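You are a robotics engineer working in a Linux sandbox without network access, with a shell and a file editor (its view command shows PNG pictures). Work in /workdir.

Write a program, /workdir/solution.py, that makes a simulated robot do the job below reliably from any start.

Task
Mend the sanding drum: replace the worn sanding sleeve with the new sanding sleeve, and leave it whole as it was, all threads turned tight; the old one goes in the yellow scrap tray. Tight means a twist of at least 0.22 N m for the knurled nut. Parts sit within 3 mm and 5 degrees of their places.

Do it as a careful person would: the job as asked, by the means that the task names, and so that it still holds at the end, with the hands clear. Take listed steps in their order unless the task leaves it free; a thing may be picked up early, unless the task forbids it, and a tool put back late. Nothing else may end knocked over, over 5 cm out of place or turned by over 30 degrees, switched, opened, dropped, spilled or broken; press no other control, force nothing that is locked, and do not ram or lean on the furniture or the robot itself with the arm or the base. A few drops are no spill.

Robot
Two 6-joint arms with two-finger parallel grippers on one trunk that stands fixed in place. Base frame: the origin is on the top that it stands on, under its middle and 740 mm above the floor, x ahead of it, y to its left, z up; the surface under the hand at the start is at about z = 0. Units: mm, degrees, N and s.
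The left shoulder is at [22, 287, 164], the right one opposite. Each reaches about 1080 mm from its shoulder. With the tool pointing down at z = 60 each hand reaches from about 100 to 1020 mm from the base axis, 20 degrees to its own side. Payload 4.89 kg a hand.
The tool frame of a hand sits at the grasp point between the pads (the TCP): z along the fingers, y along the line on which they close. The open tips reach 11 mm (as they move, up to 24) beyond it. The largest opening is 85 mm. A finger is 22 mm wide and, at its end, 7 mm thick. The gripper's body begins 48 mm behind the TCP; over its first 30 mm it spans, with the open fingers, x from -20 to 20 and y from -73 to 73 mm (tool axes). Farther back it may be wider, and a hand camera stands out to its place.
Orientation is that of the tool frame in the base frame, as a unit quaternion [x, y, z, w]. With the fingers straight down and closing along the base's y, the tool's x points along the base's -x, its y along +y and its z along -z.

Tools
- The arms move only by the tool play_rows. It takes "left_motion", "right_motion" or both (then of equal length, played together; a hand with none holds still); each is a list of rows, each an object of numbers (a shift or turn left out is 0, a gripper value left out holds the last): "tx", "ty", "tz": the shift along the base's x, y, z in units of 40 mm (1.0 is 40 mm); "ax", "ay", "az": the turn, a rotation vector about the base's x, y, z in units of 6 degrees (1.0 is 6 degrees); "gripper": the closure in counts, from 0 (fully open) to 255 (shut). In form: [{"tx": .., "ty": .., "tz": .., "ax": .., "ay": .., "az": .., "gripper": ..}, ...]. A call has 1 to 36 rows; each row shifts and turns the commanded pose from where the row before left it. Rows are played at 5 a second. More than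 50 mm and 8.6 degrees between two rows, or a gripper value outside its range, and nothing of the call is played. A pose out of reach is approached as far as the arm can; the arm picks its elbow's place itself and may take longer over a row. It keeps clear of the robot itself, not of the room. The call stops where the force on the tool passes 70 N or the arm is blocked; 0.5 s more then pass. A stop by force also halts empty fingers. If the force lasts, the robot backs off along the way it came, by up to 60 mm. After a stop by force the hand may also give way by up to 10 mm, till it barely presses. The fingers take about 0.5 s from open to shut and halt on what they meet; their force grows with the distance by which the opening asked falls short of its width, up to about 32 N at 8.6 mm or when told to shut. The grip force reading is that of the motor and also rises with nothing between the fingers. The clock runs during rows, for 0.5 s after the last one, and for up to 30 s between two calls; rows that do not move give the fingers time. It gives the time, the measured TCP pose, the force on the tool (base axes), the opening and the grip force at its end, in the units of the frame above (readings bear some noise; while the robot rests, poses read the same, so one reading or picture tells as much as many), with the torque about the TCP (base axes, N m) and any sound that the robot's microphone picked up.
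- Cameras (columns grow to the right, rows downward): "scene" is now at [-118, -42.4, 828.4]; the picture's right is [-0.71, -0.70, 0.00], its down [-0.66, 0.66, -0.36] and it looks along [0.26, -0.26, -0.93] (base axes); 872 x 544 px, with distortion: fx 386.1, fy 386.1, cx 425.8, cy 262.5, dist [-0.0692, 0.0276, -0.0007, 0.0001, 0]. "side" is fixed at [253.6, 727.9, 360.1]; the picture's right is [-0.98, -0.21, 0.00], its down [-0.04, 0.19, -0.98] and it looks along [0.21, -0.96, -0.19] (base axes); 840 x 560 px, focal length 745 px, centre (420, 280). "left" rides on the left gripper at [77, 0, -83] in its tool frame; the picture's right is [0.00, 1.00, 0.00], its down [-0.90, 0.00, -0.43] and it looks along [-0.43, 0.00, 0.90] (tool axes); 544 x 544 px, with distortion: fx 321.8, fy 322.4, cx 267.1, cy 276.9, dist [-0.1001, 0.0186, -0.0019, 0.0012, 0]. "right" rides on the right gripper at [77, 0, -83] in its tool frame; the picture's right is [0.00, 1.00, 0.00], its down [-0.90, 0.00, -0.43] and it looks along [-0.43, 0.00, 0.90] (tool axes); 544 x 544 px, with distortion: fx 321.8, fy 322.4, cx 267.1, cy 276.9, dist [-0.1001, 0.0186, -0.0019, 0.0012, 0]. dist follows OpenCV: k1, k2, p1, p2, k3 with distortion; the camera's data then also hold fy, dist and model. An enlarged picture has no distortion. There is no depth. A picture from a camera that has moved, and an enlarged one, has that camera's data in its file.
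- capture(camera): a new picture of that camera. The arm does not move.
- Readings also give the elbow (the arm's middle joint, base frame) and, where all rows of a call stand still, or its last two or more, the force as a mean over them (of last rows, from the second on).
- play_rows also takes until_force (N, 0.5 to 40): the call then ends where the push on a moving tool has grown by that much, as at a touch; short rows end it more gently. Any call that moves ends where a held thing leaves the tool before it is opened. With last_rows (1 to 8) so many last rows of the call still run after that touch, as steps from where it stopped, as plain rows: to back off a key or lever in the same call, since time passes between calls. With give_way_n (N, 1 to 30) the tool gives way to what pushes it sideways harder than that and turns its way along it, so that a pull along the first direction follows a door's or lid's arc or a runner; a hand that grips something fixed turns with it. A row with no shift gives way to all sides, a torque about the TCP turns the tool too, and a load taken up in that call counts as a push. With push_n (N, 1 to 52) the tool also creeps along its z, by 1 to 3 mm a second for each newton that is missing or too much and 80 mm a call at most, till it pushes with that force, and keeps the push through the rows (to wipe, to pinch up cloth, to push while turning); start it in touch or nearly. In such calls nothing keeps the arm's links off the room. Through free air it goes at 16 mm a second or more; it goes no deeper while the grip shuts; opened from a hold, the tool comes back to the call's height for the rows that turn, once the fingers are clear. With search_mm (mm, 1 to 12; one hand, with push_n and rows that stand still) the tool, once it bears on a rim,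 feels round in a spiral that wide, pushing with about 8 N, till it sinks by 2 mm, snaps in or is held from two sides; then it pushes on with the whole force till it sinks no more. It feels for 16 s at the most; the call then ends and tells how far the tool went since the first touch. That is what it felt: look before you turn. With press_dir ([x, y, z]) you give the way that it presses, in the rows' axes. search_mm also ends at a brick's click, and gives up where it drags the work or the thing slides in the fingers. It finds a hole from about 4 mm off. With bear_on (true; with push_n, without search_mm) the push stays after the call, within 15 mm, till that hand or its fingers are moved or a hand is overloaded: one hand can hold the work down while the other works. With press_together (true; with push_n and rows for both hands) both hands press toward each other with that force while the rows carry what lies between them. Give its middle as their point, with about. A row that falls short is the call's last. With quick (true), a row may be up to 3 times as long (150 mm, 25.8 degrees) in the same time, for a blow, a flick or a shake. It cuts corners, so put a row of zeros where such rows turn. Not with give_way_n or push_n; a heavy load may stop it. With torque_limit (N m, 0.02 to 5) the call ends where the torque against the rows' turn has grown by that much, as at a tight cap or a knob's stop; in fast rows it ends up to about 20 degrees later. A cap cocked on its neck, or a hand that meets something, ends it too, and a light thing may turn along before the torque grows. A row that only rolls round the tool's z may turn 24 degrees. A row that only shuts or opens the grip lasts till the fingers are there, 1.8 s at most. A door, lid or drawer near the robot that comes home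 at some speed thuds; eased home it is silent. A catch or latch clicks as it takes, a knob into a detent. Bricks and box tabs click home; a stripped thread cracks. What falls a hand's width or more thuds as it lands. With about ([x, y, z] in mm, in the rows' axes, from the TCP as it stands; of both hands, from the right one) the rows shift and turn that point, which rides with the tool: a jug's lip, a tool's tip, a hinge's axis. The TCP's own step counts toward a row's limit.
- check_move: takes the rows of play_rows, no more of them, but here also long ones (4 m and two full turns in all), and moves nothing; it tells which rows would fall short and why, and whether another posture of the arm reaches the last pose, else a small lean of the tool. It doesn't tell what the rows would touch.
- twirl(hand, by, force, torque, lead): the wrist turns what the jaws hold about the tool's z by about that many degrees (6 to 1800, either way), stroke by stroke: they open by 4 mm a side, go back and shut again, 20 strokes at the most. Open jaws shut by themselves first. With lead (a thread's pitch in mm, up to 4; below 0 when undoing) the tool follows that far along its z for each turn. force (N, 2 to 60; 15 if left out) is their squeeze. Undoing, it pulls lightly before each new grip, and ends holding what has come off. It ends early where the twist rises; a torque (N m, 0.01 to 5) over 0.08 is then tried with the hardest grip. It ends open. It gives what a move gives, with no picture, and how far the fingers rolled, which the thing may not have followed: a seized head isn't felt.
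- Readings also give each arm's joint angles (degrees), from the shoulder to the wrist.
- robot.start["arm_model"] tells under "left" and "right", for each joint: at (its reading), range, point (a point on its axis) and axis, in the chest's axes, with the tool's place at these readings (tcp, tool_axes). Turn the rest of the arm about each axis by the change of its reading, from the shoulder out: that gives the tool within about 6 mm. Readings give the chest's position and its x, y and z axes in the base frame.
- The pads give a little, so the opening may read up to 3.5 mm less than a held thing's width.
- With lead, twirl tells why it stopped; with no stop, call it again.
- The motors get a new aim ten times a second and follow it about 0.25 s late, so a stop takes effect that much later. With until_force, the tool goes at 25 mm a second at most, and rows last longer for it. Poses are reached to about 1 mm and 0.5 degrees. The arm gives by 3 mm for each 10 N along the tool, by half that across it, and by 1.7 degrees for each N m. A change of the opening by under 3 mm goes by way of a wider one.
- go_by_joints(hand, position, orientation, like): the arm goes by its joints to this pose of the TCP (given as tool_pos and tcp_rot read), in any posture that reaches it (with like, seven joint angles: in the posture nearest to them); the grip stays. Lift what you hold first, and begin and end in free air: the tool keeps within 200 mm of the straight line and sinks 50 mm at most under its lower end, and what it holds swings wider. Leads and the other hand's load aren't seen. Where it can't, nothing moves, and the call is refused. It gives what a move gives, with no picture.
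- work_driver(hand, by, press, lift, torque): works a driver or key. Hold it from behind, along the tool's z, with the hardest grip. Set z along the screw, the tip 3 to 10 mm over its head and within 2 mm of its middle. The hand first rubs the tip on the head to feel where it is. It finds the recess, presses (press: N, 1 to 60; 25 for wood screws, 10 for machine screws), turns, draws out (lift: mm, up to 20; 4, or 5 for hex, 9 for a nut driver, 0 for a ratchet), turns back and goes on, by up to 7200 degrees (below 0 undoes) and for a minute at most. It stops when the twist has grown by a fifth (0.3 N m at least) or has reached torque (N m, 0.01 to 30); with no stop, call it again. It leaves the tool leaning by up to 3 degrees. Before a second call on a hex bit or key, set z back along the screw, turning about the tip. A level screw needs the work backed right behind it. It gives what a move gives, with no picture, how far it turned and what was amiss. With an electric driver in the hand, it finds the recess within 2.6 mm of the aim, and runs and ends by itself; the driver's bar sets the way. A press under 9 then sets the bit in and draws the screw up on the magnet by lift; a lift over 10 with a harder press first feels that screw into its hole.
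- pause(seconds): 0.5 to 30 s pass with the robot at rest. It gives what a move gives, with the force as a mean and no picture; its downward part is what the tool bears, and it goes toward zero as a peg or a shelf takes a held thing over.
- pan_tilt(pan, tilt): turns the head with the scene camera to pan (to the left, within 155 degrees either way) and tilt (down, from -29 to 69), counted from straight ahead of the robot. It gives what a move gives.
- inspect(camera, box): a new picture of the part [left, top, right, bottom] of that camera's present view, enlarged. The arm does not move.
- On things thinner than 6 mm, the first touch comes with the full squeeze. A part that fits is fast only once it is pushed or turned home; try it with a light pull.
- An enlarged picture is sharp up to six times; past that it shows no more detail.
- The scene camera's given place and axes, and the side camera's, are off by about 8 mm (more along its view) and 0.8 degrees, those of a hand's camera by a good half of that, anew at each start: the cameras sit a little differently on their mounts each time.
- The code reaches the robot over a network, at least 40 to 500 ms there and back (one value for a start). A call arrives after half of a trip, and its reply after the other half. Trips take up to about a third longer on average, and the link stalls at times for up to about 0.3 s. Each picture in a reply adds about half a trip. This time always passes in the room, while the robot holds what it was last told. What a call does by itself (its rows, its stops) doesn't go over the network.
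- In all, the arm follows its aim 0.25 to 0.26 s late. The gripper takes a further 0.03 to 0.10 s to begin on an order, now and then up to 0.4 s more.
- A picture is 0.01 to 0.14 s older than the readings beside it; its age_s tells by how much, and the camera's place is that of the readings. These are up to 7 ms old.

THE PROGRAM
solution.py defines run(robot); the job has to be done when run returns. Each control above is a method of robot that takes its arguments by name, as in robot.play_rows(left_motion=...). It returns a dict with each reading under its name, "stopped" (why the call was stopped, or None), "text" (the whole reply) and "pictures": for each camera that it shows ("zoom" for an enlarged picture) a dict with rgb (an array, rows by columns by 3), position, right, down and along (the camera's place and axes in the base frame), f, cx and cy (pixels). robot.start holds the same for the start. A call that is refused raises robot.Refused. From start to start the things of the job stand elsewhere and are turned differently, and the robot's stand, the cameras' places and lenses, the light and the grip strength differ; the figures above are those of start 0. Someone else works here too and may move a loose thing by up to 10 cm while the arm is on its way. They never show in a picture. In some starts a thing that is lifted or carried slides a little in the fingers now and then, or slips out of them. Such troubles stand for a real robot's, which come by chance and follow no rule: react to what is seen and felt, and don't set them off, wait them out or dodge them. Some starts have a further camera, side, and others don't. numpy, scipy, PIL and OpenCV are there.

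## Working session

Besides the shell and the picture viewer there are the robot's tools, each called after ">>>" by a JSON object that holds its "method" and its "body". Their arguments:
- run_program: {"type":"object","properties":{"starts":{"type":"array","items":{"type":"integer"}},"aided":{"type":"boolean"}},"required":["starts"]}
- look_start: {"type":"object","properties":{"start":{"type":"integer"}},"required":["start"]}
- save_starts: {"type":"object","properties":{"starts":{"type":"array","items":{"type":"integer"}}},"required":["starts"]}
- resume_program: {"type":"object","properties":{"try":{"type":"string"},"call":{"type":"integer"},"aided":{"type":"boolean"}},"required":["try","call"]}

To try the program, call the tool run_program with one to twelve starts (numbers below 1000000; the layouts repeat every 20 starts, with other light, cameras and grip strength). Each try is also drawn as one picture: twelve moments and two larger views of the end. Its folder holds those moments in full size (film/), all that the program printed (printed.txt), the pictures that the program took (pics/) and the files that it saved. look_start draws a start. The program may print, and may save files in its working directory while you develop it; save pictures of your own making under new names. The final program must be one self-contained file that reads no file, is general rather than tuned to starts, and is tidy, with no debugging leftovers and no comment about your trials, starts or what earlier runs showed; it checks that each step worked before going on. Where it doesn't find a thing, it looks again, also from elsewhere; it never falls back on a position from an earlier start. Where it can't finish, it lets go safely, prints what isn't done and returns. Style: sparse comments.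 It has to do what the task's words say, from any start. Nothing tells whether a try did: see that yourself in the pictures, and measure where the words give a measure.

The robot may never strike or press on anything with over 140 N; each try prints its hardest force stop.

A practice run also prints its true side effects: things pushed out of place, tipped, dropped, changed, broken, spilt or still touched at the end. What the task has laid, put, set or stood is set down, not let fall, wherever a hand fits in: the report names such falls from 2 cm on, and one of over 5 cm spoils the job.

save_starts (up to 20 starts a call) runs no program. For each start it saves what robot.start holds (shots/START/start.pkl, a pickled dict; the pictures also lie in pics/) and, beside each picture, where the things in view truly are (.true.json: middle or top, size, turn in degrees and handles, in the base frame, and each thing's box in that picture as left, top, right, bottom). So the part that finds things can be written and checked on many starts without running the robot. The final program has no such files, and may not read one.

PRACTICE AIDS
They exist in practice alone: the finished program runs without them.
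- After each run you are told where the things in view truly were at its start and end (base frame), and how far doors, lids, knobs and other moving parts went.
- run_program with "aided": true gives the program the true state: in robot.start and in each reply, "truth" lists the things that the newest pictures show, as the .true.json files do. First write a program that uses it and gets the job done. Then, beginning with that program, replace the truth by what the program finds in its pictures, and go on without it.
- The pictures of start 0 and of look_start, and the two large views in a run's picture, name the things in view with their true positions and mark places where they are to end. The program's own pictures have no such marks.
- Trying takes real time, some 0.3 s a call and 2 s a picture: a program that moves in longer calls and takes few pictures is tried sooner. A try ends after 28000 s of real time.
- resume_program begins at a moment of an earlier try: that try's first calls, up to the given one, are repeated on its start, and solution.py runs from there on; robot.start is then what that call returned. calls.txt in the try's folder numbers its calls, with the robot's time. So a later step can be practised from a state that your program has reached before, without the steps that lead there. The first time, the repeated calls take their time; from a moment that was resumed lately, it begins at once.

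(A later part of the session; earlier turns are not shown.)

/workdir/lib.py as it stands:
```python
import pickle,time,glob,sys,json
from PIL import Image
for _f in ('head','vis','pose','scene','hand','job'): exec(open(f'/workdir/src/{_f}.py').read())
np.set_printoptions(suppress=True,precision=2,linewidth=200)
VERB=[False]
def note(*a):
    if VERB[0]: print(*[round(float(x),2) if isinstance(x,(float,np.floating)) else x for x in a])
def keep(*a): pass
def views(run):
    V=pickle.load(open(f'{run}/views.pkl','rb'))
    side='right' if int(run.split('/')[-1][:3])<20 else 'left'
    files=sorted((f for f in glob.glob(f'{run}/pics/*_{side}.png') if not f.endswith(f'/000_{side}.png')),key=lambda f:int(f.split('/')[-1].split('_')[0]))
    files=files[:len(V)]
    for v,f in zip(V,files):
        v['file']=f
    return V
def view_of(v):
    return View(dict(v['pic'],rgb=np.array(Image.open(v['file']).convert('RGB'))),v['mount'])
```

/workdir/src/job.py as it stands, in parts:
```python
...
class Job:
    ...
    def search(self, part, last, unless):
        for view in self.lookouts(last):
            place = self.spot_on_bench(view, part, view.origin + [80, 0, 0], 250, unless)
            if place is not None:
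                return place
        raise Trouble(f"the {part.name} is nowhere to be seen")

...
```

```bash
cd /workdir; sed -n 150,330p runs/030_start14/log.txt | grep -v "^miss" | sed -E 's/new=.*knurled=/nut=/; s/worn=.*//; s/play_ left_mo=//' | cut -c1-230 | grep -vE "w=85" | head -120
```

```text
  #116 1 t=300.7 p=259.1 -50.4 114.2 e=-0.1 -0.1 0.1 F=0.2 0.0 0.3 Mz=-0.01 w=15.9 ff=0.1  
  #117 4 t=302.1 p=260.0 -50.1 171.6 e=0.2 0.0 0.0 F=0.4 0.3 0.8 Mz=-0.03 w=15.9 ff=0.1  
  #118 10 t=304.7 p=250.9 79.0 211.2 e=0.2 0.0 0.0 F=0.9 1.0 -0.3 Mz=0.02 w=84.6 ff=0.0  
PIC 31 nut=[345,36,17]/147/90 
drum? knurled nut over seat -5.00 0.16
  #120 9 t=307.6 p=260.4 -50.7 170.0 e=0.2 0.0 0.0 F=0.5 -0.9 -0.8 Mz=-0.03 w=84.6 ff=0.0  
PIC 32 nut=[345,36,17]/147/90 
  #122 10 t=310.2 p=260.2 -50.8 171.4 e=0.3 0.0 89.8 F=0.3 0.5 -0.8 Mz=-0.03 w=84.6 ff=0.1  
PIC 33 nut=[345,36,17]/147/90 
  #124 15 t=313.9 p=259.9 -51.2 171.9 e=0.0 -0.2 -110.0 F=-0.3 -0.4 -0.2 Mz=-0.03 w=84.6 ff=0.1  
PIC 34 nut=[345,36,17]/147/90 
pose knurled nut 0.18 [238.41 -46.10 16.08] [-0.67 -0.73 -0.12]
  #126 14 t=323.6 p=259.0 -50.2 330.4 e=0.3 -0.1 -0.2 F=-0.6 0.2 -0.2 Mz=-0.03 w=84.6 ff=0.1  
PIC 35 nut=[345,36,17]/147/90 
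  #128 5 t=325.2 p=259.2 29.8 331.2 e=0.2 -0.1 -0.2 F=-0.2 0.5 0.1 Mz=-0.02 w=84.6 ff=0.1  
PIC 36 nut=[345,36,17]/147/90 
wide [[0.50 [345.52 39.01 18.95] [-0.58 -0.81 0.13]] [0.43 [218.92 113.92 18.22] [-1.00 -0.02 -0.06]] [0.40 [226.58 -252.99 27.91] [-1.00 -0.02 -0.06]] [0.39 [230.92 -189.17 15.95] [-1.00 0.00 -0.08]]]
  #130 10 t=356.3 p=345.8 40.6 173.2 e=0.3 -0.1 -0.2 F=0.6 -0.5 -0.3 Mz=0.0 w=84.6 ff=0.0  
PIC 37 nut=[345,36,17]/147/90 
  #132 10 t=359.0 p=345.9 39.5 173.1 e=-0.2 0.0 90.0 F=-0.4 0.8 -0.4 Mz=0.0 w=84.6 ff=0.1  
PIC 38 nut=[345,36,17]/147/90 
  #134 15 t=362.7 p=345.6 38.7 172.6 e=0.1 -0.1 -109.8 F=-0.6 -0.4 0.2 Mz=0.04 w=84.6 ff=0.0  
PIC 39 nut=[345,36,17]/147/90 
pose knurled nut 0.48 [345.38 35.55 17.08] [0.53 0.85 0.01]
check every row is in reach
way [[343.60 33.00 28.67] 55 -15 34.00 0] 2.93
  #137 17 t=373.6 p=343.0 33.3 89.8 e=0.3 -14.9 55.0 F=0.0 0.5 -0.2 Mz=0.0 w=52.1 ff=0.1  
  #138 16 until_f=6 t=377.4 p=343.7 33.0 27.7 e=0.3 -14.9 55.0 F=0.4 0.2 0.3 Mz=0.01 w=52.1 ff=0.2  
PIC 40 nut=[345,36,17]/147/90 
  #140 4 t=379.1 p=344.3 32.5 27.9 e=0.3 -14.9 55.0 F=0.9 -0.7 0.9 Mz=-0.03 w=33.5 ff=37.9  
check every row is in reach
  #142 28 t=383.6 p=328.7 189.6 173.8 e=-0.3 0.1 31.8 F=-0.3 0.0 -0.7 Mz=-0.01 w=0.1 ff=30.2 stopped in row 19 (left hand): the held thing left the tool; the commanded pose is now the measured one [heard: thud]
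TROUBLE take_off the part slipped out of the fingers
  #143 2 t=384.6 p=328.7 189.6 173.8 e=-0.2 0.1 31.8 F=-0.1 -0.1 0.1 Mz=0.01 w=0.1 ff=30.3  
  #144 1 t=385.5 p=328.7 189.5 173.7 e=-0.2 0.1 31.8 F=-0.3 0.4 0.1 Mz=0.02 w=16.2 ff=0.0  
  #145 5 t=387.1 p=328.7 190.6 174.0 e=-0.2 -14.9 31.9 F=-0.4 0.4 0.0 Mz=0.0 w=16.2 ff=0.1  
PIC 41 nut=[367,144,9]/83/0 
drum? knurled nut over seat -1.25 0.14
PIC 42 nut=[367,144,9]/83/0 
PIC 43 nut=[367,144,9]/83/0 
PIC 44 nut=[367,144,9]/83/0 
pose knurled nut 0.07 [353.06 184.98 16.01] [-0.97 -0.22 -0.11]
PIC 45 nut=[367,144,9]/83/0 
PIC 46 nut=[367,144,9]/83/0 
wide [[0.72 [365.71 144.53 10.19] [0.05 -0.04 1.00]] [0.35 [227.43 126.85 16.48] [0.00 0.99 -0.13]] [0.31 [237.84 99.49 21.53] [-0.38 0.84 -0.38]] [0.29 [139.80 -7.32 16.68] [0.93 -0.37 0.01]]]
PIC 47 nut=[367,144,9]/83/0 
PIC 48 nut=[367,144,9]/83/0 
PIC 49 nut=[367,144,9]/83/0 
pose knurled nut 0.71 [366.69 143.80 8.48] [0.04 0.02 1.00]
check every row is in reach
way [[364.62 143.99 24.59] -5 -10 34.00 -2.29] 15.72
  #165 14 t=465.0 p=362.1 143.8 83.8 e=0.2 -9.7 -4.8 F=0.1 -0.5 -0.1 Mz=0.06 w=52.6 ff=0.2  
  #166 17 until_f=6 t=469.0 p=364.0 144.9 24.2 e=0.2 -9.6 -4.8 F=-0.2 -0.2 0.7 Mz=0.03 w=52.6 ff=0.1  
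PIC 50 nut=[367,144,9]/83/0 
  #168 4 t=470.7 p=363.9 144.6 24.8 e=0.1 -9.6 -5.0 F=0.2 0.1 3.0 Mz=0.0 w=34.0 ff=37.6  
check every row is in reach
  #170 22 t=475.9 p=319.8 200.0 88.3 e=-0.0 -12.0 0.3 F=-0.1 -0.6 -0.7 Mz=0.01 w=33.2 ff=37.1  
  #171 18 until_f=3 t=478.2 p=318.9 199.4 57.1 e=-0.0 -11.9 0.3 F=-0.1 0.0 -0.5 Mz=-0.01 w=0.1 ff=29.9 stopped in row 9 (left hand): the held thing left the tool; the commanded pose is now the measured one 
TROUBLE take_off the part slipped out of the fingers
  #172 2 t=479.2 p=319.0 199.4 57.2 e=-0.0 -12.0 0.3 F=0.4 0.6 -0.2 Mz=0.01 w=0.1 ff=29.9  
  #173 1 t=480.1 p=319.0 199.4 57.1 e=-0.0 -12.0 0.3 F=0.5 0.1 -0.1 Mz=0.02 w=15.9 ff=0.0  
  #174 5 t=481.9 p=319.1 200.5 172.4 e=-0.0 -12.0 0.3 F=0.5 0.4 -0.3 Mz=-0.02 w=15.9 ff=0.1  
PIC 51 nut=[308,291,9]/-80/180 
drum? knurled nut over seat 0.25 0.15
PIC 52 nut=[308,291,9]/-80/180 
PIC 53 nut=[308,291,9]/-80/180 
PIC 54 nut=[308,291,9]/-80/180 
pose knurled nut 0.06 [339.28 214.95 16.99] [-0.95 0.05 -0.32]
PIC 55 nut=[308,291,9]/-80/180 
PIC 56 nut=[308,291,9]/-80/180 
wide [[0.69 [308.00 290.97 8.68] [-0.08 -0.06 0.99]] [0.33 [226.54 129.27 16.93] [0.10 0.99 -0.14]] [0.31 [234.23 99.74 26.35] [-0.47 0.79 -0.40]] [0.28 [157.44 -9.89 15.55] [-0.93 0.37 0.04]]]
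PIC 57 nut=[308,291,9]/-80/180 
PIC 58 nut=[308,291,9]/-80/180 
PIC 59 nut=[308,291,9]/-80/180 
pose knurled nut 0.61 [308.11 290.59 8.58] [0.00 -0.05 -1.00]
check every row is in reach
way [[308.11 285.52 25.68] 90 -25 34.00 85.00] 34.14
  #194 22 t=558.7 p=307.9 286.1 84.7 e=0.3 -24.7 90.1 F=0.7 -0.1 0.1 Mz=0.03 w=52.5 ff=0.0  
  #195 16 until_f=6 t=562.5 p=308.1 285.0 25.9 e=0.3 -24.7 90.1 F=-0.3 0.5 -0.7 Mz=-0.01 w=52.5 ff=0.1  
PIC 60 nut=[276,250,9]/-84/180 
  #197 4 t=564.4 p=308.2 284.8 26.3 e=0.2 -24.7 90.1 F=-0.6 -0.3 1.5 Mz=0.02 w=0.1 ff=28.8  
TROUBLE take_off the fingers missed the knurled nut
  #198 2 t=565.4 p=308.2 284.8 26.3 e=0.2 -24.7 90.1 F=-1.1 -0.1 1.5 Mz=0.01 w=0.1 ff=29.4  
  #199 1 t=566.3 p=308.1 284.7 26.7 e=0.2 -24.7 90.1 F=0.2 -0.2 0.0 Mz=0.0 w=15.9 ff=0.2  
  #200 6 t=568.1 p=308.0 285.3 171.7 e=-0.1 -25.1 90.2 F=-1.0 0.7 -0.1 Mz=-0.01 w=15.9 ff=0.0  
  #201 19 t=572.5 p=249.9 81.5 209.4 e=-0.2 -0.1 -0.1 F=-0.3 0.4 0.1 Mz=0.02 w=84.8 ff=0.0  
PIC 61 nut=[276,250,9]/-84/180 
drum? knurled nut over seat -5.00 0.14
  #203 10 t=575.5 p=307.9 240.5 171.7 e=-0.2 -0.1 -0.1 F=-0.9 0.4 -0.5 Mz=0.03 w=84.8 ff=0.1  
PIC 62 nut=[276,250,9]/-84/180 
  #205 10 t=578.1 p=308.1 240.7 170.6 e=-0.1 -0.2 89.8 F=0.3 0.2 0.3 Mz=0.0 w=84.8 ff=0.0  
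PIC 63 nut=[276,250,9]/-84/180 
  #207 15 t=581.8 p=307.2 240.7 170.8 e=-0.2 0.1 -110.2 F=0.3 -0.5 0.0 Mz=-0.01 w=84.8 ff=0.0  
PIC 64 nut=[276,250,9]/-84/180 
pose knurled nut 0.16 [280.08 256.65 18.09] [0.54 0.81 -0.25]
  #209 15 t=590.8 p=307.6 201.3 329.1 e=-0.1 -0.1 -0.2 F=-0.7 -0.4 0.6 Mz=0.01 w=84.8 ff=0.0  
PIC 65 nut=[276,250,9]/-84/180 
  #211 5 t=592.5 p=307.5 278.8 328.0 e=-0.1 -0.1 -0.2 F=-1.3 0.9 0.0 Mz=-0.01 w=84.8 ff=0.0  
PIC 66 nut=[276,250,9]/-84/180 
wide [[0.74 [275.50 248.91 8.45] [-0.09 0.00 1.00]] [0.38 [218.69 121.33 15.52] [-1.00 0.04 0.06]] [0.33 [271.63 127.39 16.65] [-0.01 0.99 -0.16]] [0.30 [223.70 95.36 18.37] [0.74 -0.59 0.31]]]
  #213 10 t=620.3 p=280.5 233.3 170.7 e=-0.1 -0.1 -0.2 F=0.0 0.2 0.4 Mz=0.01 w=84.8 ff=0.0  
PIC 67 nut=[276,250,9]/-84/180 
  #215 10 t=623.0 p=281.5 234.0 170.4 e=0.0 -0.2 89.8 F=-0.4 -0.3 0.4 Mz=0.0 w=84.8 ff=0.0  
PIC 68 nut=[276,250,9]/-84/180 
  #217 15 t=626.6 p=282.8 234.0 170.6 e=-0.4 -0.3 -110.2 F=-1.3 0.2 0.2 Mz=-0.01 w=84.8 ff=0.1  
PIC 69 nut=[276,250,9]/-84/180 
pose knurled nut 0.61 [275.55 249.14 7.70] [-0.02 -0.00 -1.00]
check every row is in reach
way [[272.29 245.25 25.68] 50 -25 34.00 85.00] 17.46
  #220 19 t=644.8 p=272.5 244.8 85.1 e=-0.0 -25.1 49.7 F=-0.1 -0.2 0.2 Mz=-0.04 w=52.5 ff=0.0  
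  #221 16 until_f=6 t=648.6 p=271.4 246.2 25.1 e=-0.0 -25.1 49.7 F=-0.4 -0.5 0.5 Mz=0.0 w=52.5 ff=0.1  
PIC 70 nut=[276,250,9]/-84/180 
  #223 4 t=651.0 p=271.8 245.7 25.6 e=-0.0 -25.1 49.7 F=0.7 1.4 3.2 Mz=-0.02 w=32.9 ff=37.3  
check every row is in reach
  #225 34 t=659.8 p=307.2 189.5 82.3 e=-0.3 59.8 74.9 F=0.8 -0.3 -0.9 Mz=-0.01 w=32.9 ff=37.6  
  #226 17 until_f=3 t=663.7 p=309.6 189.4 23.7 e=-0.2 59.9 75.0 F=0.1 -0.1 1.3 Mz=0.04 w=32.9 ff=37.6 stopped in row 17 (left hand): the force on the tool changed by as much as was asked; the commanded pose now lies on the row's l
PIC 71 rubber=[250,82,67]/-90/0 nut=[305,174,17]/-19/94 
  #228 1 t=664.7 p=309.5 189.4 23.7 e=-0.2 59.9 75.0 F=0.9 -0.3 0.9 Mz=-0.01 w=50.5 ff=0.0  
  #229 4 t=666.1 p=309.4 190.1 77.5 e=0.6 60.2 75.4 F=-0.5 -0.7 -0.4 Mz=0.0 w=50.5 ff=0.0  
PIC 72 nut=[306,175,17]/-15/90 
```

View /workdir/runs/030_start14/film.png

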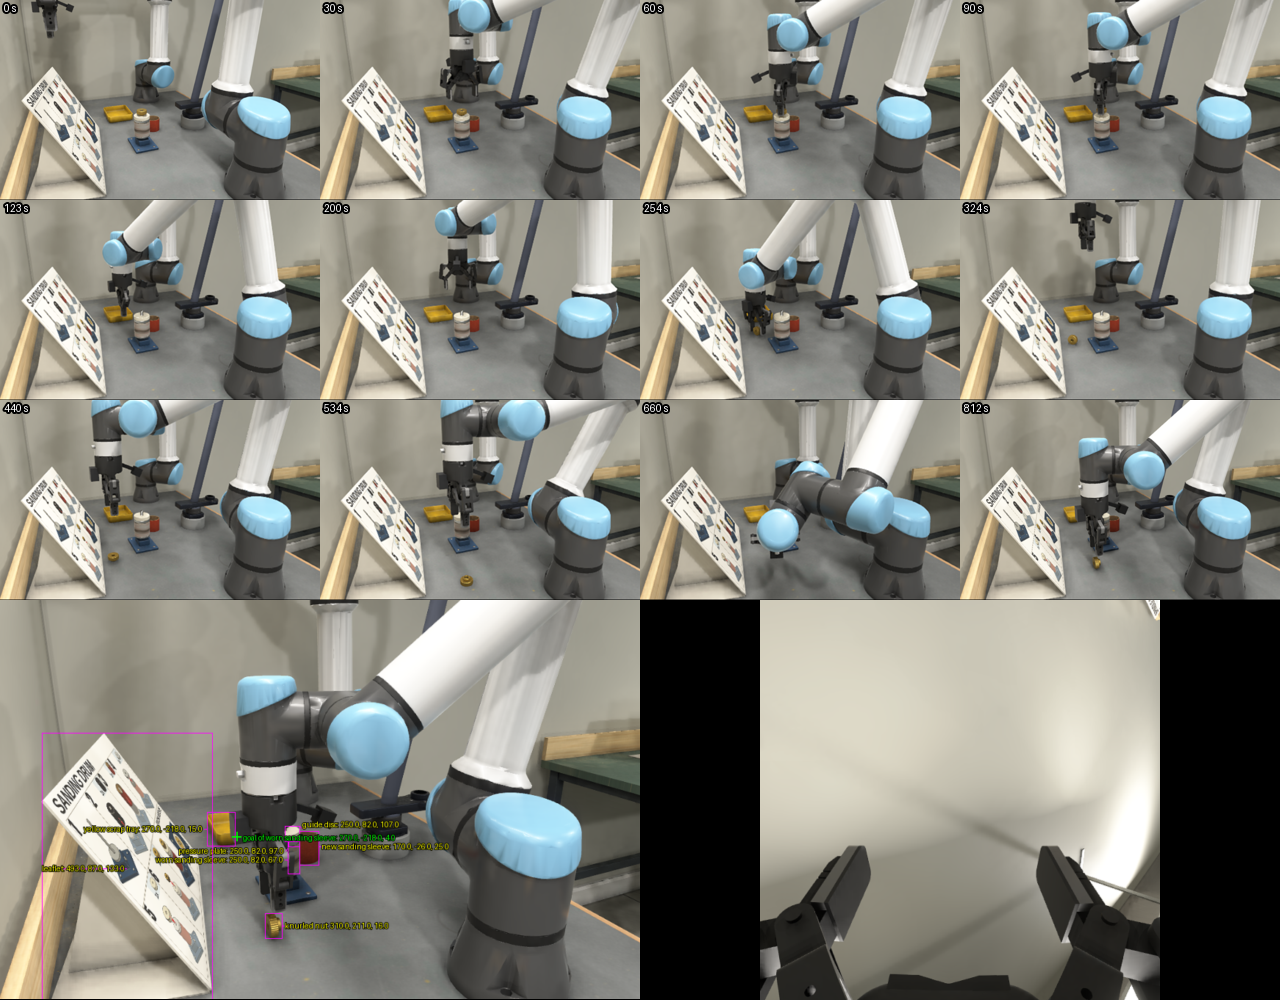

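```bash
cd /workdir; awk '/TARGET/{n++} {a[n]=a[n]"\n"$0} END{print a[n]}' runs/030_start8/log.txt | grep -v "^miss" | sed -E 's/new=.*guide=/disc=/; s/knurled=.*//; s/play_ left_mo=//' | cut -c1-200 | head -90
```

```text
TARGET gui(81,265)
check every row is in reach
  #78 3 t=164.8 p=260.7 -68.9 71.6 e=-0.1 -0.1 -15.3 F=0.4 0.1 0.5 Mz=0.0 w=85.0 ff=0.0  
PIC 18 disc=[262,-70,6]/-105/0 
bench? guide disc [261.21 -69.39] 0.78 True
   hsv 39.52 0.09 1.45
check every row is in reach
check every row is in reach
  #82 21 t=187.3 p=262.7 -63.4 85.4 e=-0.2 35.1 89.8 F=-0.3 -0.4 0.3 Mz=-0.03 w=72.6 ff=0.0  
  #83 17 until_f=6 t=191.3 p=261.5 -62.9 23.1 e=-0.2 35.1 89.8 F=0.5 0.2 0.2 Mz=0.03 w=72.6 ff=0.1  
  #84 4 t=193.7 p=261.5 -62.7 23.5 e=-0.1 35.0 89.9 F=-0.1 0.6 0.0 Mz=0.01 w=52.0 ff=42.1  
  #85 36 t=201.6 p=86.7 195.5 170.5 e=0.1 17.5 -115.1 F=0.0 -0.2 -0.9 Mz=0.04 w=52.0 ff=42.3  
  #86 9 t=204.0 p=78.2 258.7 81.1 e=-0.2 34.9 -115.1 F=-0.3 0.1 -0.7 Mz=-0.03 w=52.0 ff=42.3  
  #87 18 until_f=3 t=208.0 p=78.6 258.9 23.3 e=-0.2 35.0 -115.2 F=0.4 -0.1 -0.1 Mz=-0.01 w=52.0 ff=42.3 stopped in row 17 (left hand): the force on the tool changed by as much as was asked; the comman
PIC 19 disc=[81,265,6]/50/0 
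  #89 1 t=209.2 p=78.0 258.0 23.6 e=-0.2 34.9 -115.1 F=0.3 -0.7 0.7 Mz=0.02 w=70.2 ff=0.0  
  #90 4 t=210.7 p=78.9 259.5 73.6 e=0.6 35.1 -115.0 F=0.3 -0.1 -0.6 Mz=0.0 w=70.2 ff=0.1  
  #91 22 t=215.7 p=200.1 32.0 223.0 e=0.2 0.1 0.1 F=0.2 1.0 -0.6 Mz=0.01 w=70.2 ff=0.0  
check every row is in reach
  #93 12 t=219.0 p=260.2 -70.1 70.0 e=0.0 -0.1 -14.9 F=-0.2 -1.1 0.1 Mz=-0.01 w=85.3 ff=0.0  
PIC 20 disc=[81,265,6]/50/0 
  #95 13 t=222.5 p=260.9 -68.7 328.9 e=-0.0 0.1 -0.1 F=0.2 0.2 0.0 Mz=0.0 w=85.3 ff=0.1  
PIC 21 disc=[81,265,6]/50/0 
bench? guide disc [187.30 -122.38] 0.52 False
bench? guide disc [380.02 7.83] 0.44 False
bench? guide disc [269.10 142.46] 0.40 False
bench? guide disc [263.77 132.90] 0.38 False
bench? guide disc [198.80 3.43] 0.35 True
   hsv 214.29 0.36 0.36
  #97 10 t=225.7 p=199.0 33.7 191.0 e=-0.0 0.1 -0.1 F=-0.2 0.3 -0.1 Mz=0.01 w=85.3 ff=0.0  
PIC 22 disc=[81,265,6]/50/0 
drum? guide disc over seat -5.00 0.16
  #99 6 t=228.8 p=199.5 5.4 170.3 e=-0.0 0.1 -0.1 F=-1.0 0.9 0.0 Mz=-0.02 w=85.3 ff=0.1  
PIC 23 disc=[81,265,6]/50/0 
  #101 10 t=231.7 p=199.3 4.6 169.2 e=0.2 0.0 90.0 F=0.0 0.4 -0.2 Mz=0.01 w=85.3 ff=0.1  
PIC 24 disc=[81,265,6]/50/0 
  #103 16 t=235.7 p=201.0 3.2 172.2 e=-0.3 -0.1 -110.0 F=-0.2 0.2 -0.2 Mz=0.01 w=85.3 ff=0.1  
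PIC 25 disc=[81,265,6]/50/0 
pose guide disc 0.20 [196.78 -0.91 18.83] [-0.04 0.52 0.85]
  #105 15 t=242.0 p=231.2 2.4 329.4 e=-0.1 -0.1 -0.1 F=0.2 -0.3 -0.1 Mz=0.01 w=85.3 ff=0.0  
PIC 26 disc=[81,265,6]/50/0 
  #107 5 t=243.8 p=230.7 81.7 330.3 e=-0.1 -0.1 -0.1 F=-0.1 -0.6 -0.2 Mz=0.01 w=85.3 ff=0.0  
PIC 27 disc=[81,265,6]/50/0 
wide [[0.47 [167.05 13.27 31.44] [1.00 -0.00 0.01]] [0.45 [167.26 57.84 25.00] [1.00 -0.00 -0.00]] [0.37 [178.22 -51.77 26.13] [1.00 0.06 0.01]] [0.37 [171.19 -218.38 25.13] [1.00 -0.03 0.02]]]
  #109 10 t=258.1 p=198.8 12.6 171.3 e=-0.1 -0.1 -0.1 F=-0.3 -0.4 -0.1 Mz=0.01 w=85.3 ff=0.0  
PIC 28 disc=[81,265,6]/50/0 
  #111 10 t=260.9 p=199.4 13.1 172.2 e=-0.3 -0.2 89.8 F=-0.9 -0.6 -0.4 Mz=0.03 w=85.3 ff=0.1  
PIC 29 disc=[81,265,6]/50/0 
  #113 15 t=264.8 p=200.3 12.0 172.9 e=-0.2 -0.0 -110.0 F=0.0 -0.7 0.3 Mz=-0.05 w=85.3 ff=0.0  
PIC 30 disc=[81,265,6]/50/0 
pose guide disc 0.21 [181.44 -4.57 16.91] [0.29 0.27 0.92]
  #115 12 t=270.6 p=200.3 57.3 172.9 e=-0.1 -0.2 -0.2 F=0.0 0.0 -0.6 Mz=-0.01 w=85.3 ff=0.1  
PIC 31 disc=[81,265,6]/50/0 
  #117 10 t=273.5 p=200.5 56.9 171.3 e=0.0 -0.3 89.7 F=0.3 0.5 0.2 Mz=0.01 w=85.3 ff=0.1  
PIC 32 disc=[81,265,6]/50/0 
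  #119 15 t=277.3 p=200.0 57.4 171.8 e=-0.4 0.0 -110.0 F=0.2 0.6 -0.5 Mz=-0.02 w=85.3 ff=0.0  
PIC 33 disc=[81,265,6]/50/0 
pose guide disc 0.20 [184.42 63.56 15.31] [0.15 -0.40 0.91]
  #121 18 t=284.8 p=310.5 -60.4 399.6 e=-0.1 0.2 0.3 F=0.5 0.1 0.2 Mz=-0.01 w=85.3 ff=0.1  
PIC 34 disc=[81,265,6]/50/0 
  #123 5 t=286.6 p=311.3 19.5 399.8 e=-0.2 0.2 0.3 F=0.3 -0.2 0.7 Mz=-0.01 w=85.3 ff=0.1  
PIC 35 disc=[81,265,6]/50/0 
wide [[0.49 [233.69 3.65 29.10] [-1.00 0.02 -0.03]] [0.45 [266.45 -286.13 25.96] [0.99 -0.03 0.10]] [0.41 [266.26 -230.23 28.38] [1.00 -0.01 0.08]] [0.36 [242.78 54.57 25.46] [1.00 -0.02 -0.01]]]
  #125 12 t=300.8 p=234.4 4.5 171.7 e=-0.2 0.2 0.3 F=-0.1 -0.7 0.8 Mz=-0.04 w=85.3 ff=0.0  
PIC 36 disc=[81,265,6]/50/0 
  #127 10 t=303.6 p=233.6 3.3 173.4 e=-0.1 0.1 90.0 F=-0.3 0.3 -1.3 Mz=0.01 w=85.3 ff=0.1  
PIC 37 disc=[81,265,6]/50/0 
  #129 15 t=307.5 p=233.8 3.1 171.8 e=-0.4 0.0 -110.0 F=-0.1 0.5 -0.1 Mz=0.0 w=85.3 ff=0.0  
PIC 38 disc=[81,265,6]/50/0 
pose guide disc 0.29 [233.53 16.64 31.65] [1.00 -0.01 0.02]
  #131 18 t=314.5 p=267.6 -286.3 172.1 e=-0.5 0.0 0.1 F=0.3 -0.5 0.5 Mz=0.0 w=85.3 ff=0.1  
PIC 39 disc=[81,265,6]/50/0 
  #133 10 t=317.3 p=266.9 -287.2 172.4 e=-0.3 0.0 90.0 F=0.0 -0.4 -0.1 Mz=0.01 w=85.3 ff=0.0  
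PIC 40 disc=[81,265,6]/50/0 
  #135 15 t=321.2 p=266.6 -286.3 172.7 e=-0.4 -0.1 -109.9 F=0.0 0.5 -0.1 Mz=0.02 w=85.3 ff=0.0  
PIC 41 disc=[81,265,6]/50/0 
pose guide disc 0.31 [263.16 -305.42 26.11] [1.00 -0.00 0.02]
  #137 24 t=329.5 p=329.5 130.1 400.0 e=-0.2 -0.1 0.1 F=0.0 0.1 0.4 Mz=-0.01 w=85.3 ff=0.1  
PIC 42 disc=[81,265,6]/50/0 
  #139 5 t=331.4 p=330.9 210.3 401.0 e=-0.2 -0.1 0.1 F=0.5 -0.3 0.4 Mz=0.0 w=85.3 ff=0.1  
PIC 43 disc=[81,265,6]/50/0 
wide [[0.46 [235.18 13.98 25.11] [-1.00 0.02 0.02]] [0.42 [233.65 61.62 25.22] [1.00 0.08 -0.04]] [0.38 [190.55 84.18 26.89] [-0.03 1.00 -0.06]] [0.37 [211.71 83.01 25.39] [0.06 0.99 -0.08]]]
  #141 14 t=343.1 p=234.8 11.4 172.0 e=-0.2 -0.1 0.1 F=-0.1 -0.3 0.2 Mz=0.01 w=85.3 ff=0.1  
PIC 44 disc=[81,265,6]/50/0 
  #143 10 t=345.9 p=234.4 13.8 172.2 e=-0.2 -0.1 90.2 F=-0.2 0.1 0.0 Mz=0.02 w=85.3 ff=0.0  
PIC 45 disc=[81,265,6]/50/0 
  #145 15 t=349.8 p=235.3 15.0 173.0 e=0.0 -0.2 -110.0 F=0.1 1.1 -0.4 Mz=0.01 w=85.3 ff=0.0  
PIC 46 disc=[81,265,6]/50/0 
pose guide disc 0.28 [233.68 15.91 27.31] [1.00 0.01 0.03]
```

```bash
cd /workdir; python3 - <<'E'
import glob,re,numpy as np,collections
st=collections.defaultdict(list)
for f in glob.glob('runs/02[0-9]_start*/log.txt')+glob.glob('runs/01[5-9]_start*/log.txt'):
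    L=open(f).read().split('\n'); truth={}
    for i,l in enumerate(L):
        if l.startswith('PIC'):
            truth={m[0]:np.array(eval(m[1])) for m in re.findall(r'(\w+)=(\[[^\]]*\])',l)}
        if l.startswith('   hsv'):
            p=L[i-1]
            h=[float(x) for x in l.split()[1:]]
            name=p.split()[1]
            if p.startswith('bench?'):
                xy=np.array([float(x) for x in re.search(r'\[(.*?)\]',p).group(1).split()])
                ok=name in truth and np.linalg.norm(truth[name][:2]-xy)<8
                if not truth: continue
                st[name,'bench',ok].append(h)
            else: st[name,'drum',None].append(h)
np.set_printoptions(precision=2,suppress=True,linewidth=150)
for k,v in sorted(st.items(),key=str):
    v=np.array(v); print(k,len(v)); 
    for c in range(3): print('   ',np.percentile(v[:,c],[0,1,5,50,95,99,100]))
E
```

```text
('guide', 'bench', np.False_) 17
    [ 30.88  32.55  39.23  46.89 197.62 213.11 216.98]
    [0.02 0.02 0.04 0.42 0.49 0.51 0.52]
    [0.43 0.45 0.53 1.95 2.06 2.07 2.07]
('guide', 'bench', np.True_) 137
    [29.83 30.71 34.63 39.05 44.3  48.52 56.34]
    [0.05 0.05 0.07 0.1  0.12 0.13 0.13]
    [1.4  1.43 1.5  1.74 2.07 2.15 2.21]
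('guide', 'drum', None) 141
    [33.79 34.29 35.69 38.92 44.28 46.51 52.78]
    [0.07 0.07 0.08 0.1  0.12 0.17 0.32]
    [1.03 1.05 1.43 1.65 1.93 2.02 2.04]
('knurled', 'bench', np.False_) 1
    [41.94 41.94 41.94 41.94 41.94 41.94 41.94]
    [0.57 0.57 0.57 0.57 0.57 0.57 0.57]
    [0.66 0.66 0.66 0.66 0.66 0.66 0.66]
('knurled', 'bench', np.True_) 158
    [ 40.48  40.54  40.92  41.64  42.95  66.83 102.96]
    [0.09 0.31 0.56 0.59 0.62 0.63 0.63]
    [1.03 1.06 1.1  1.49 1.95 2.14 2.27]
('knurled', 'drum', None) 238
    [40.14 40.24 40.39 41.15 42.04 42.31 43.07]
    [0.6  0.6  0.61 0.62 0.63 0.64 0.64]
    [0.93 0.94 1.02 1.19 1.4  1.46 1.51]
('pressure', 'bench', np.False_) 6
    [ 42.35  42.45  42.86  47.89 160.23 188.09 195.06]
    [0.02 0.03 0.06 0.31 0.5  0.52 0.52]
    [0.77 0.82 1.01 1.91 2.08 2.09 2.09]
('pressure', 'bench', np.True_) 142
    [ 26.39  28.14  35.18  56.97 261.   294.36 337.36]
    [0.01 0.01 0.01 0.02 0.05 0.06 0.06]
    [0.94 0.98 1.06 1.4  1.99 2.22 2.25]
('pressure', 'drum', None) 149
    [ 21.81  27.69  40.52  49.03  87.29 309.5  318.27]
    [0.02 0.02 0.02 0.04 0.06 0.16 0.36]
    [0.41 0.43 0.46 1.08 1.27 1.34 1.36]
```

```bash
cd /workdir; python3 - <<'E'
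import glob,re,numpy as np
for f in glob.glob('runs/0[0-9][0-9]_start*/log.txt'):
    L=open(f).read().split('\n'); pic=''
    for i,l in enumerate(L):
        if l.startswith('PIC'): pic=l
        if l.startswith('   hsv') and L[i-1].startswith('drum?') and 'nut' not in L[i-1] and float(l.split()[2])>0.15:
            print(f[5:20],L[i-1],l,pic[:170])
E
ls runs | cut -c1-3 | uniq -c | tr '\n' ' '; cat devlib.py | head -60; cat t_spots.py
```

```text
021_start53/log drum? guide disc over seat 1.00 0.34    hsv 38.52 0.16 1.05 PIC 16 new=[303,-31,25]/-86/0 pressure=[350,82,97]/-90/0 guide=[350,82,107]/-90/0 knurled=[350,82,131]/57/0 worn=[350,82,67]/-90/0 yellow=[370,-218,15]/-90/0
021_start41/log drum? guide disc over seat 1.75 0.28    hsv 39.60 0.18 1.06 PIC 14 new=[351,-24,25]/33/0 pressure=[350,82,97]/-90/0 guide=[350,82,107]/-90/0 knurled=[350,82,131]/54/0 worn=[350,82,67]/-90/0 yellow=[370,-218,15]/-90/0
021_start41/log drum? pressure plate over seat 1.00 0.25    hsv 39.68 0.16 1.25 PIC 16 new=[351,-24,25]/33/0 pressure=[350,82,97]/-90/0 guide=[350,82,107]/-85/0 knurled=[350,82,131]/54/0 worn=[350,82,67]/-90/0 yellow=[370,-218,15]/-90/0
022_start60/log drum? guide disc over seat -0.50 0.40    hsv 40.52 0.32 1.03 PIC 10 new=[213,-61,25]/165/0 pressure=[250,32,97]/-90/0 guide=[250,32,107]/-90/0 knurled=[250,32,122]/-90/0 worn=[250,32,67]/-90/0 yellow=[270,-268,15]/-90/0
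022_start60/log drum? pressure plate over seat 12.25 0.37    hsv 40.42 0.36 1.05 PIC 34 new=[213,-61,25]/165/0 pressure=[250,32,97]/-90/0 guide=[250,32,107]/-90/0 knurled=[250,32,122]/-90/0 worn=[250,32,67]/-90/0 yellow=[270,-268,15]/-90/0
      1 002       1 003       1 004       1 005       1 006       1 007       1 008       1 009       1 010      12 011       2 012       1 013       1 014       1 015      12 016       2 017       2 018       1 019      12 020      12 021       6 022       8 023      12 024       6 025       6 026       6 027      12 028      12 029       6 030 import numpy as np, pickle
from scipy.spatial.transform import Rotation as Rot
DOWN = Rot.from_quat([0,1,0,0])
def brief(r,side='right'):
    skip=('left_','right_','chest','t:','head','right joints','left joints')
    extra=[l for l in r['text'].split('\n') if not l.startswith(skip)]
    R=Rot.from_quat(r[side+'_tcp_rot']); e=np.round((R*DOWN.inv()).as_euler('xyz',degrees=True),1)
    f=lambda v:' '.join(map(str,v))
    return f"t={r['t']} p={f(r[side+'_tool_pos'])} e={f(e)} F={f(r[side+'_wrist_force'])} M={f(r[side+'_moment'])} w={r[side+'_grip_width']} ff={r[side+'_finger_force']} {(r['stopped'] or '')[:110]} {[e for e in extra if not e.startswith('stopped in')] or ''}"
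def row(d=(0,0,0),yaw=0,g=None):
    r=dict(tx=float(d[0])/40,ty=float(d[1])/40,tz=float(d[2])/40,az=float(yaw)/6)
    if g is not None: r['gripper']=int(g)
    return r
class Arm:
    def __init__(s, robot, side):
        s.r, s.side, s.last = robot, side, robot.start
        s.sync()
    def sync(s):
        s.cmd=s.pos; j=s.last[s.side+'_joint angles']; s.yaw=j[0]-j[6] if s.side=='right' else j[6]-j[0]
    @property
    def pos(s): return np.array(s.last[s.side+'_tool_pos'], float)
    @property
    def F(s): return np.array(s.last[s.side+'_wrist_force'], float)
    def call(s,name,**k):
        s.last=getattr(s.r,name)(**k); print(name[:5],{a:b for a,b in k.items() if 'motion' not in a} or '','err',np.round(s.pos-s.cmd,1),brief(s.last,s.side)); return s.last
    def rows(s, rows, **k):
        for r in rows:
            s.cmd=s.cmd+40*np.array([r['tx'],r['ty'],r['tz']]); s.yaw+=6*r['az']
        r=s.call('play_rows',**{s.side+'_motion': rows}, **k)
        if r['stopped'] or 'push_n' in k or 'give_way_n' in k: s.sync()
        return r
    def move(s, p, yaw=None, step=40, grip=None, still=2, **k):
        d = np.array(p,float)-s.cmd
        w = 0 if yaw is None else yaw-s.yaw
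        roll=np.linalg.norm(d)<1e-6
        n = max(1,int(np.ceil(max(np.linalg.norm(d)/step, abs(w)/(23.9 if roll else 8.5)))))
        return s.rows([row(d/n,w/n,grip)]*n+[row()]*still, **k)
    def grip(s,g,still=0): return s.rows([row(g=g)]+[row()]*still)
def tr(r,name):
    for t in r.get('truth',[]):
        if t['name']==name: return {k:t[k] for k in ('name','centre','yaw','tilt','size')}
def look(robot,name=None,zoom=None):
    q=robot.capture(camera='right')
    if name: print('   TRUTH',tr(q,name))
    if zoom: robot.inspect(camera='right',box=zoom)
    return q
def settle(R,p,tol=0.3):
    for i in range(3):
        e=np.array(p,float)-R.pos
        if np.linalg.norm(e)<tol: break
        R.rows([row(e),row()])
def ok(r):
    if r['stopped']: raise SystemExit('stopped')
from lib import *
import json
class FakeHand: pass
for n in range(20):
    T={}
    for f in glob.glob(f'/workdir/shots/{n}/**/*.true.json',recursive=True):
        d=json.load(open(f)); d=d if isinstance(d,list) else d.get('things',d)
        for t in d: T[t['name']]=t
    j=Job.__new__(Job); j.hand=FakeHand(); j.taken=[]; j.in_reach=lambda *a: True
    j.axis=np.array(T['worn sanding sleeve']['centre'][:2]); j.hand.pos=np.r_[j.axis,170]
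    tr=T.get('yellow scrap tray') or dict(centre=[j.axis[0]+20,j.axis[1]-300],yaw=-90)
    j.tray=Block(np.array(tr['centre'][:2]),np.array([70,55]),tr['yaw'],0,30)
    L=T['leaflet'];a=L['yaw']+90
    j.leaflet=Leaflet(np.array(L['centre'][:2])-about_z(a).apply([96,0,0])[:2],a)
    j.base=Block(j.axis,np.array([55,40]),90,0,10)
    j.places={NEW:np.r_[T['new sanding sleeve']['centre'][:2],0]}
    for p in (WORN,PLATE,DISC,NUT): j.places[p]=np.r_[j.axis,p.seat]
    out=[];t=time.time()
    for p in (NUT,DISC,PLATE,WORN):
        try:
            j.held_at=np.array([0,0,-p.hold]); s,y=j.free_spot(p); j.places[p]=s; out.append((s[:2].astype(int).tolist(),y))
        except Trouble as e: out.append(str(e))
    y=j.best_yaw(NEW,j.places[NEW])
    print(n,j.axis,j.leaflet.foot,out,'new',y,round(j.room(NEW,j.places[NEW]+[0,0,48],y)),round(time.time()-t,1))
```

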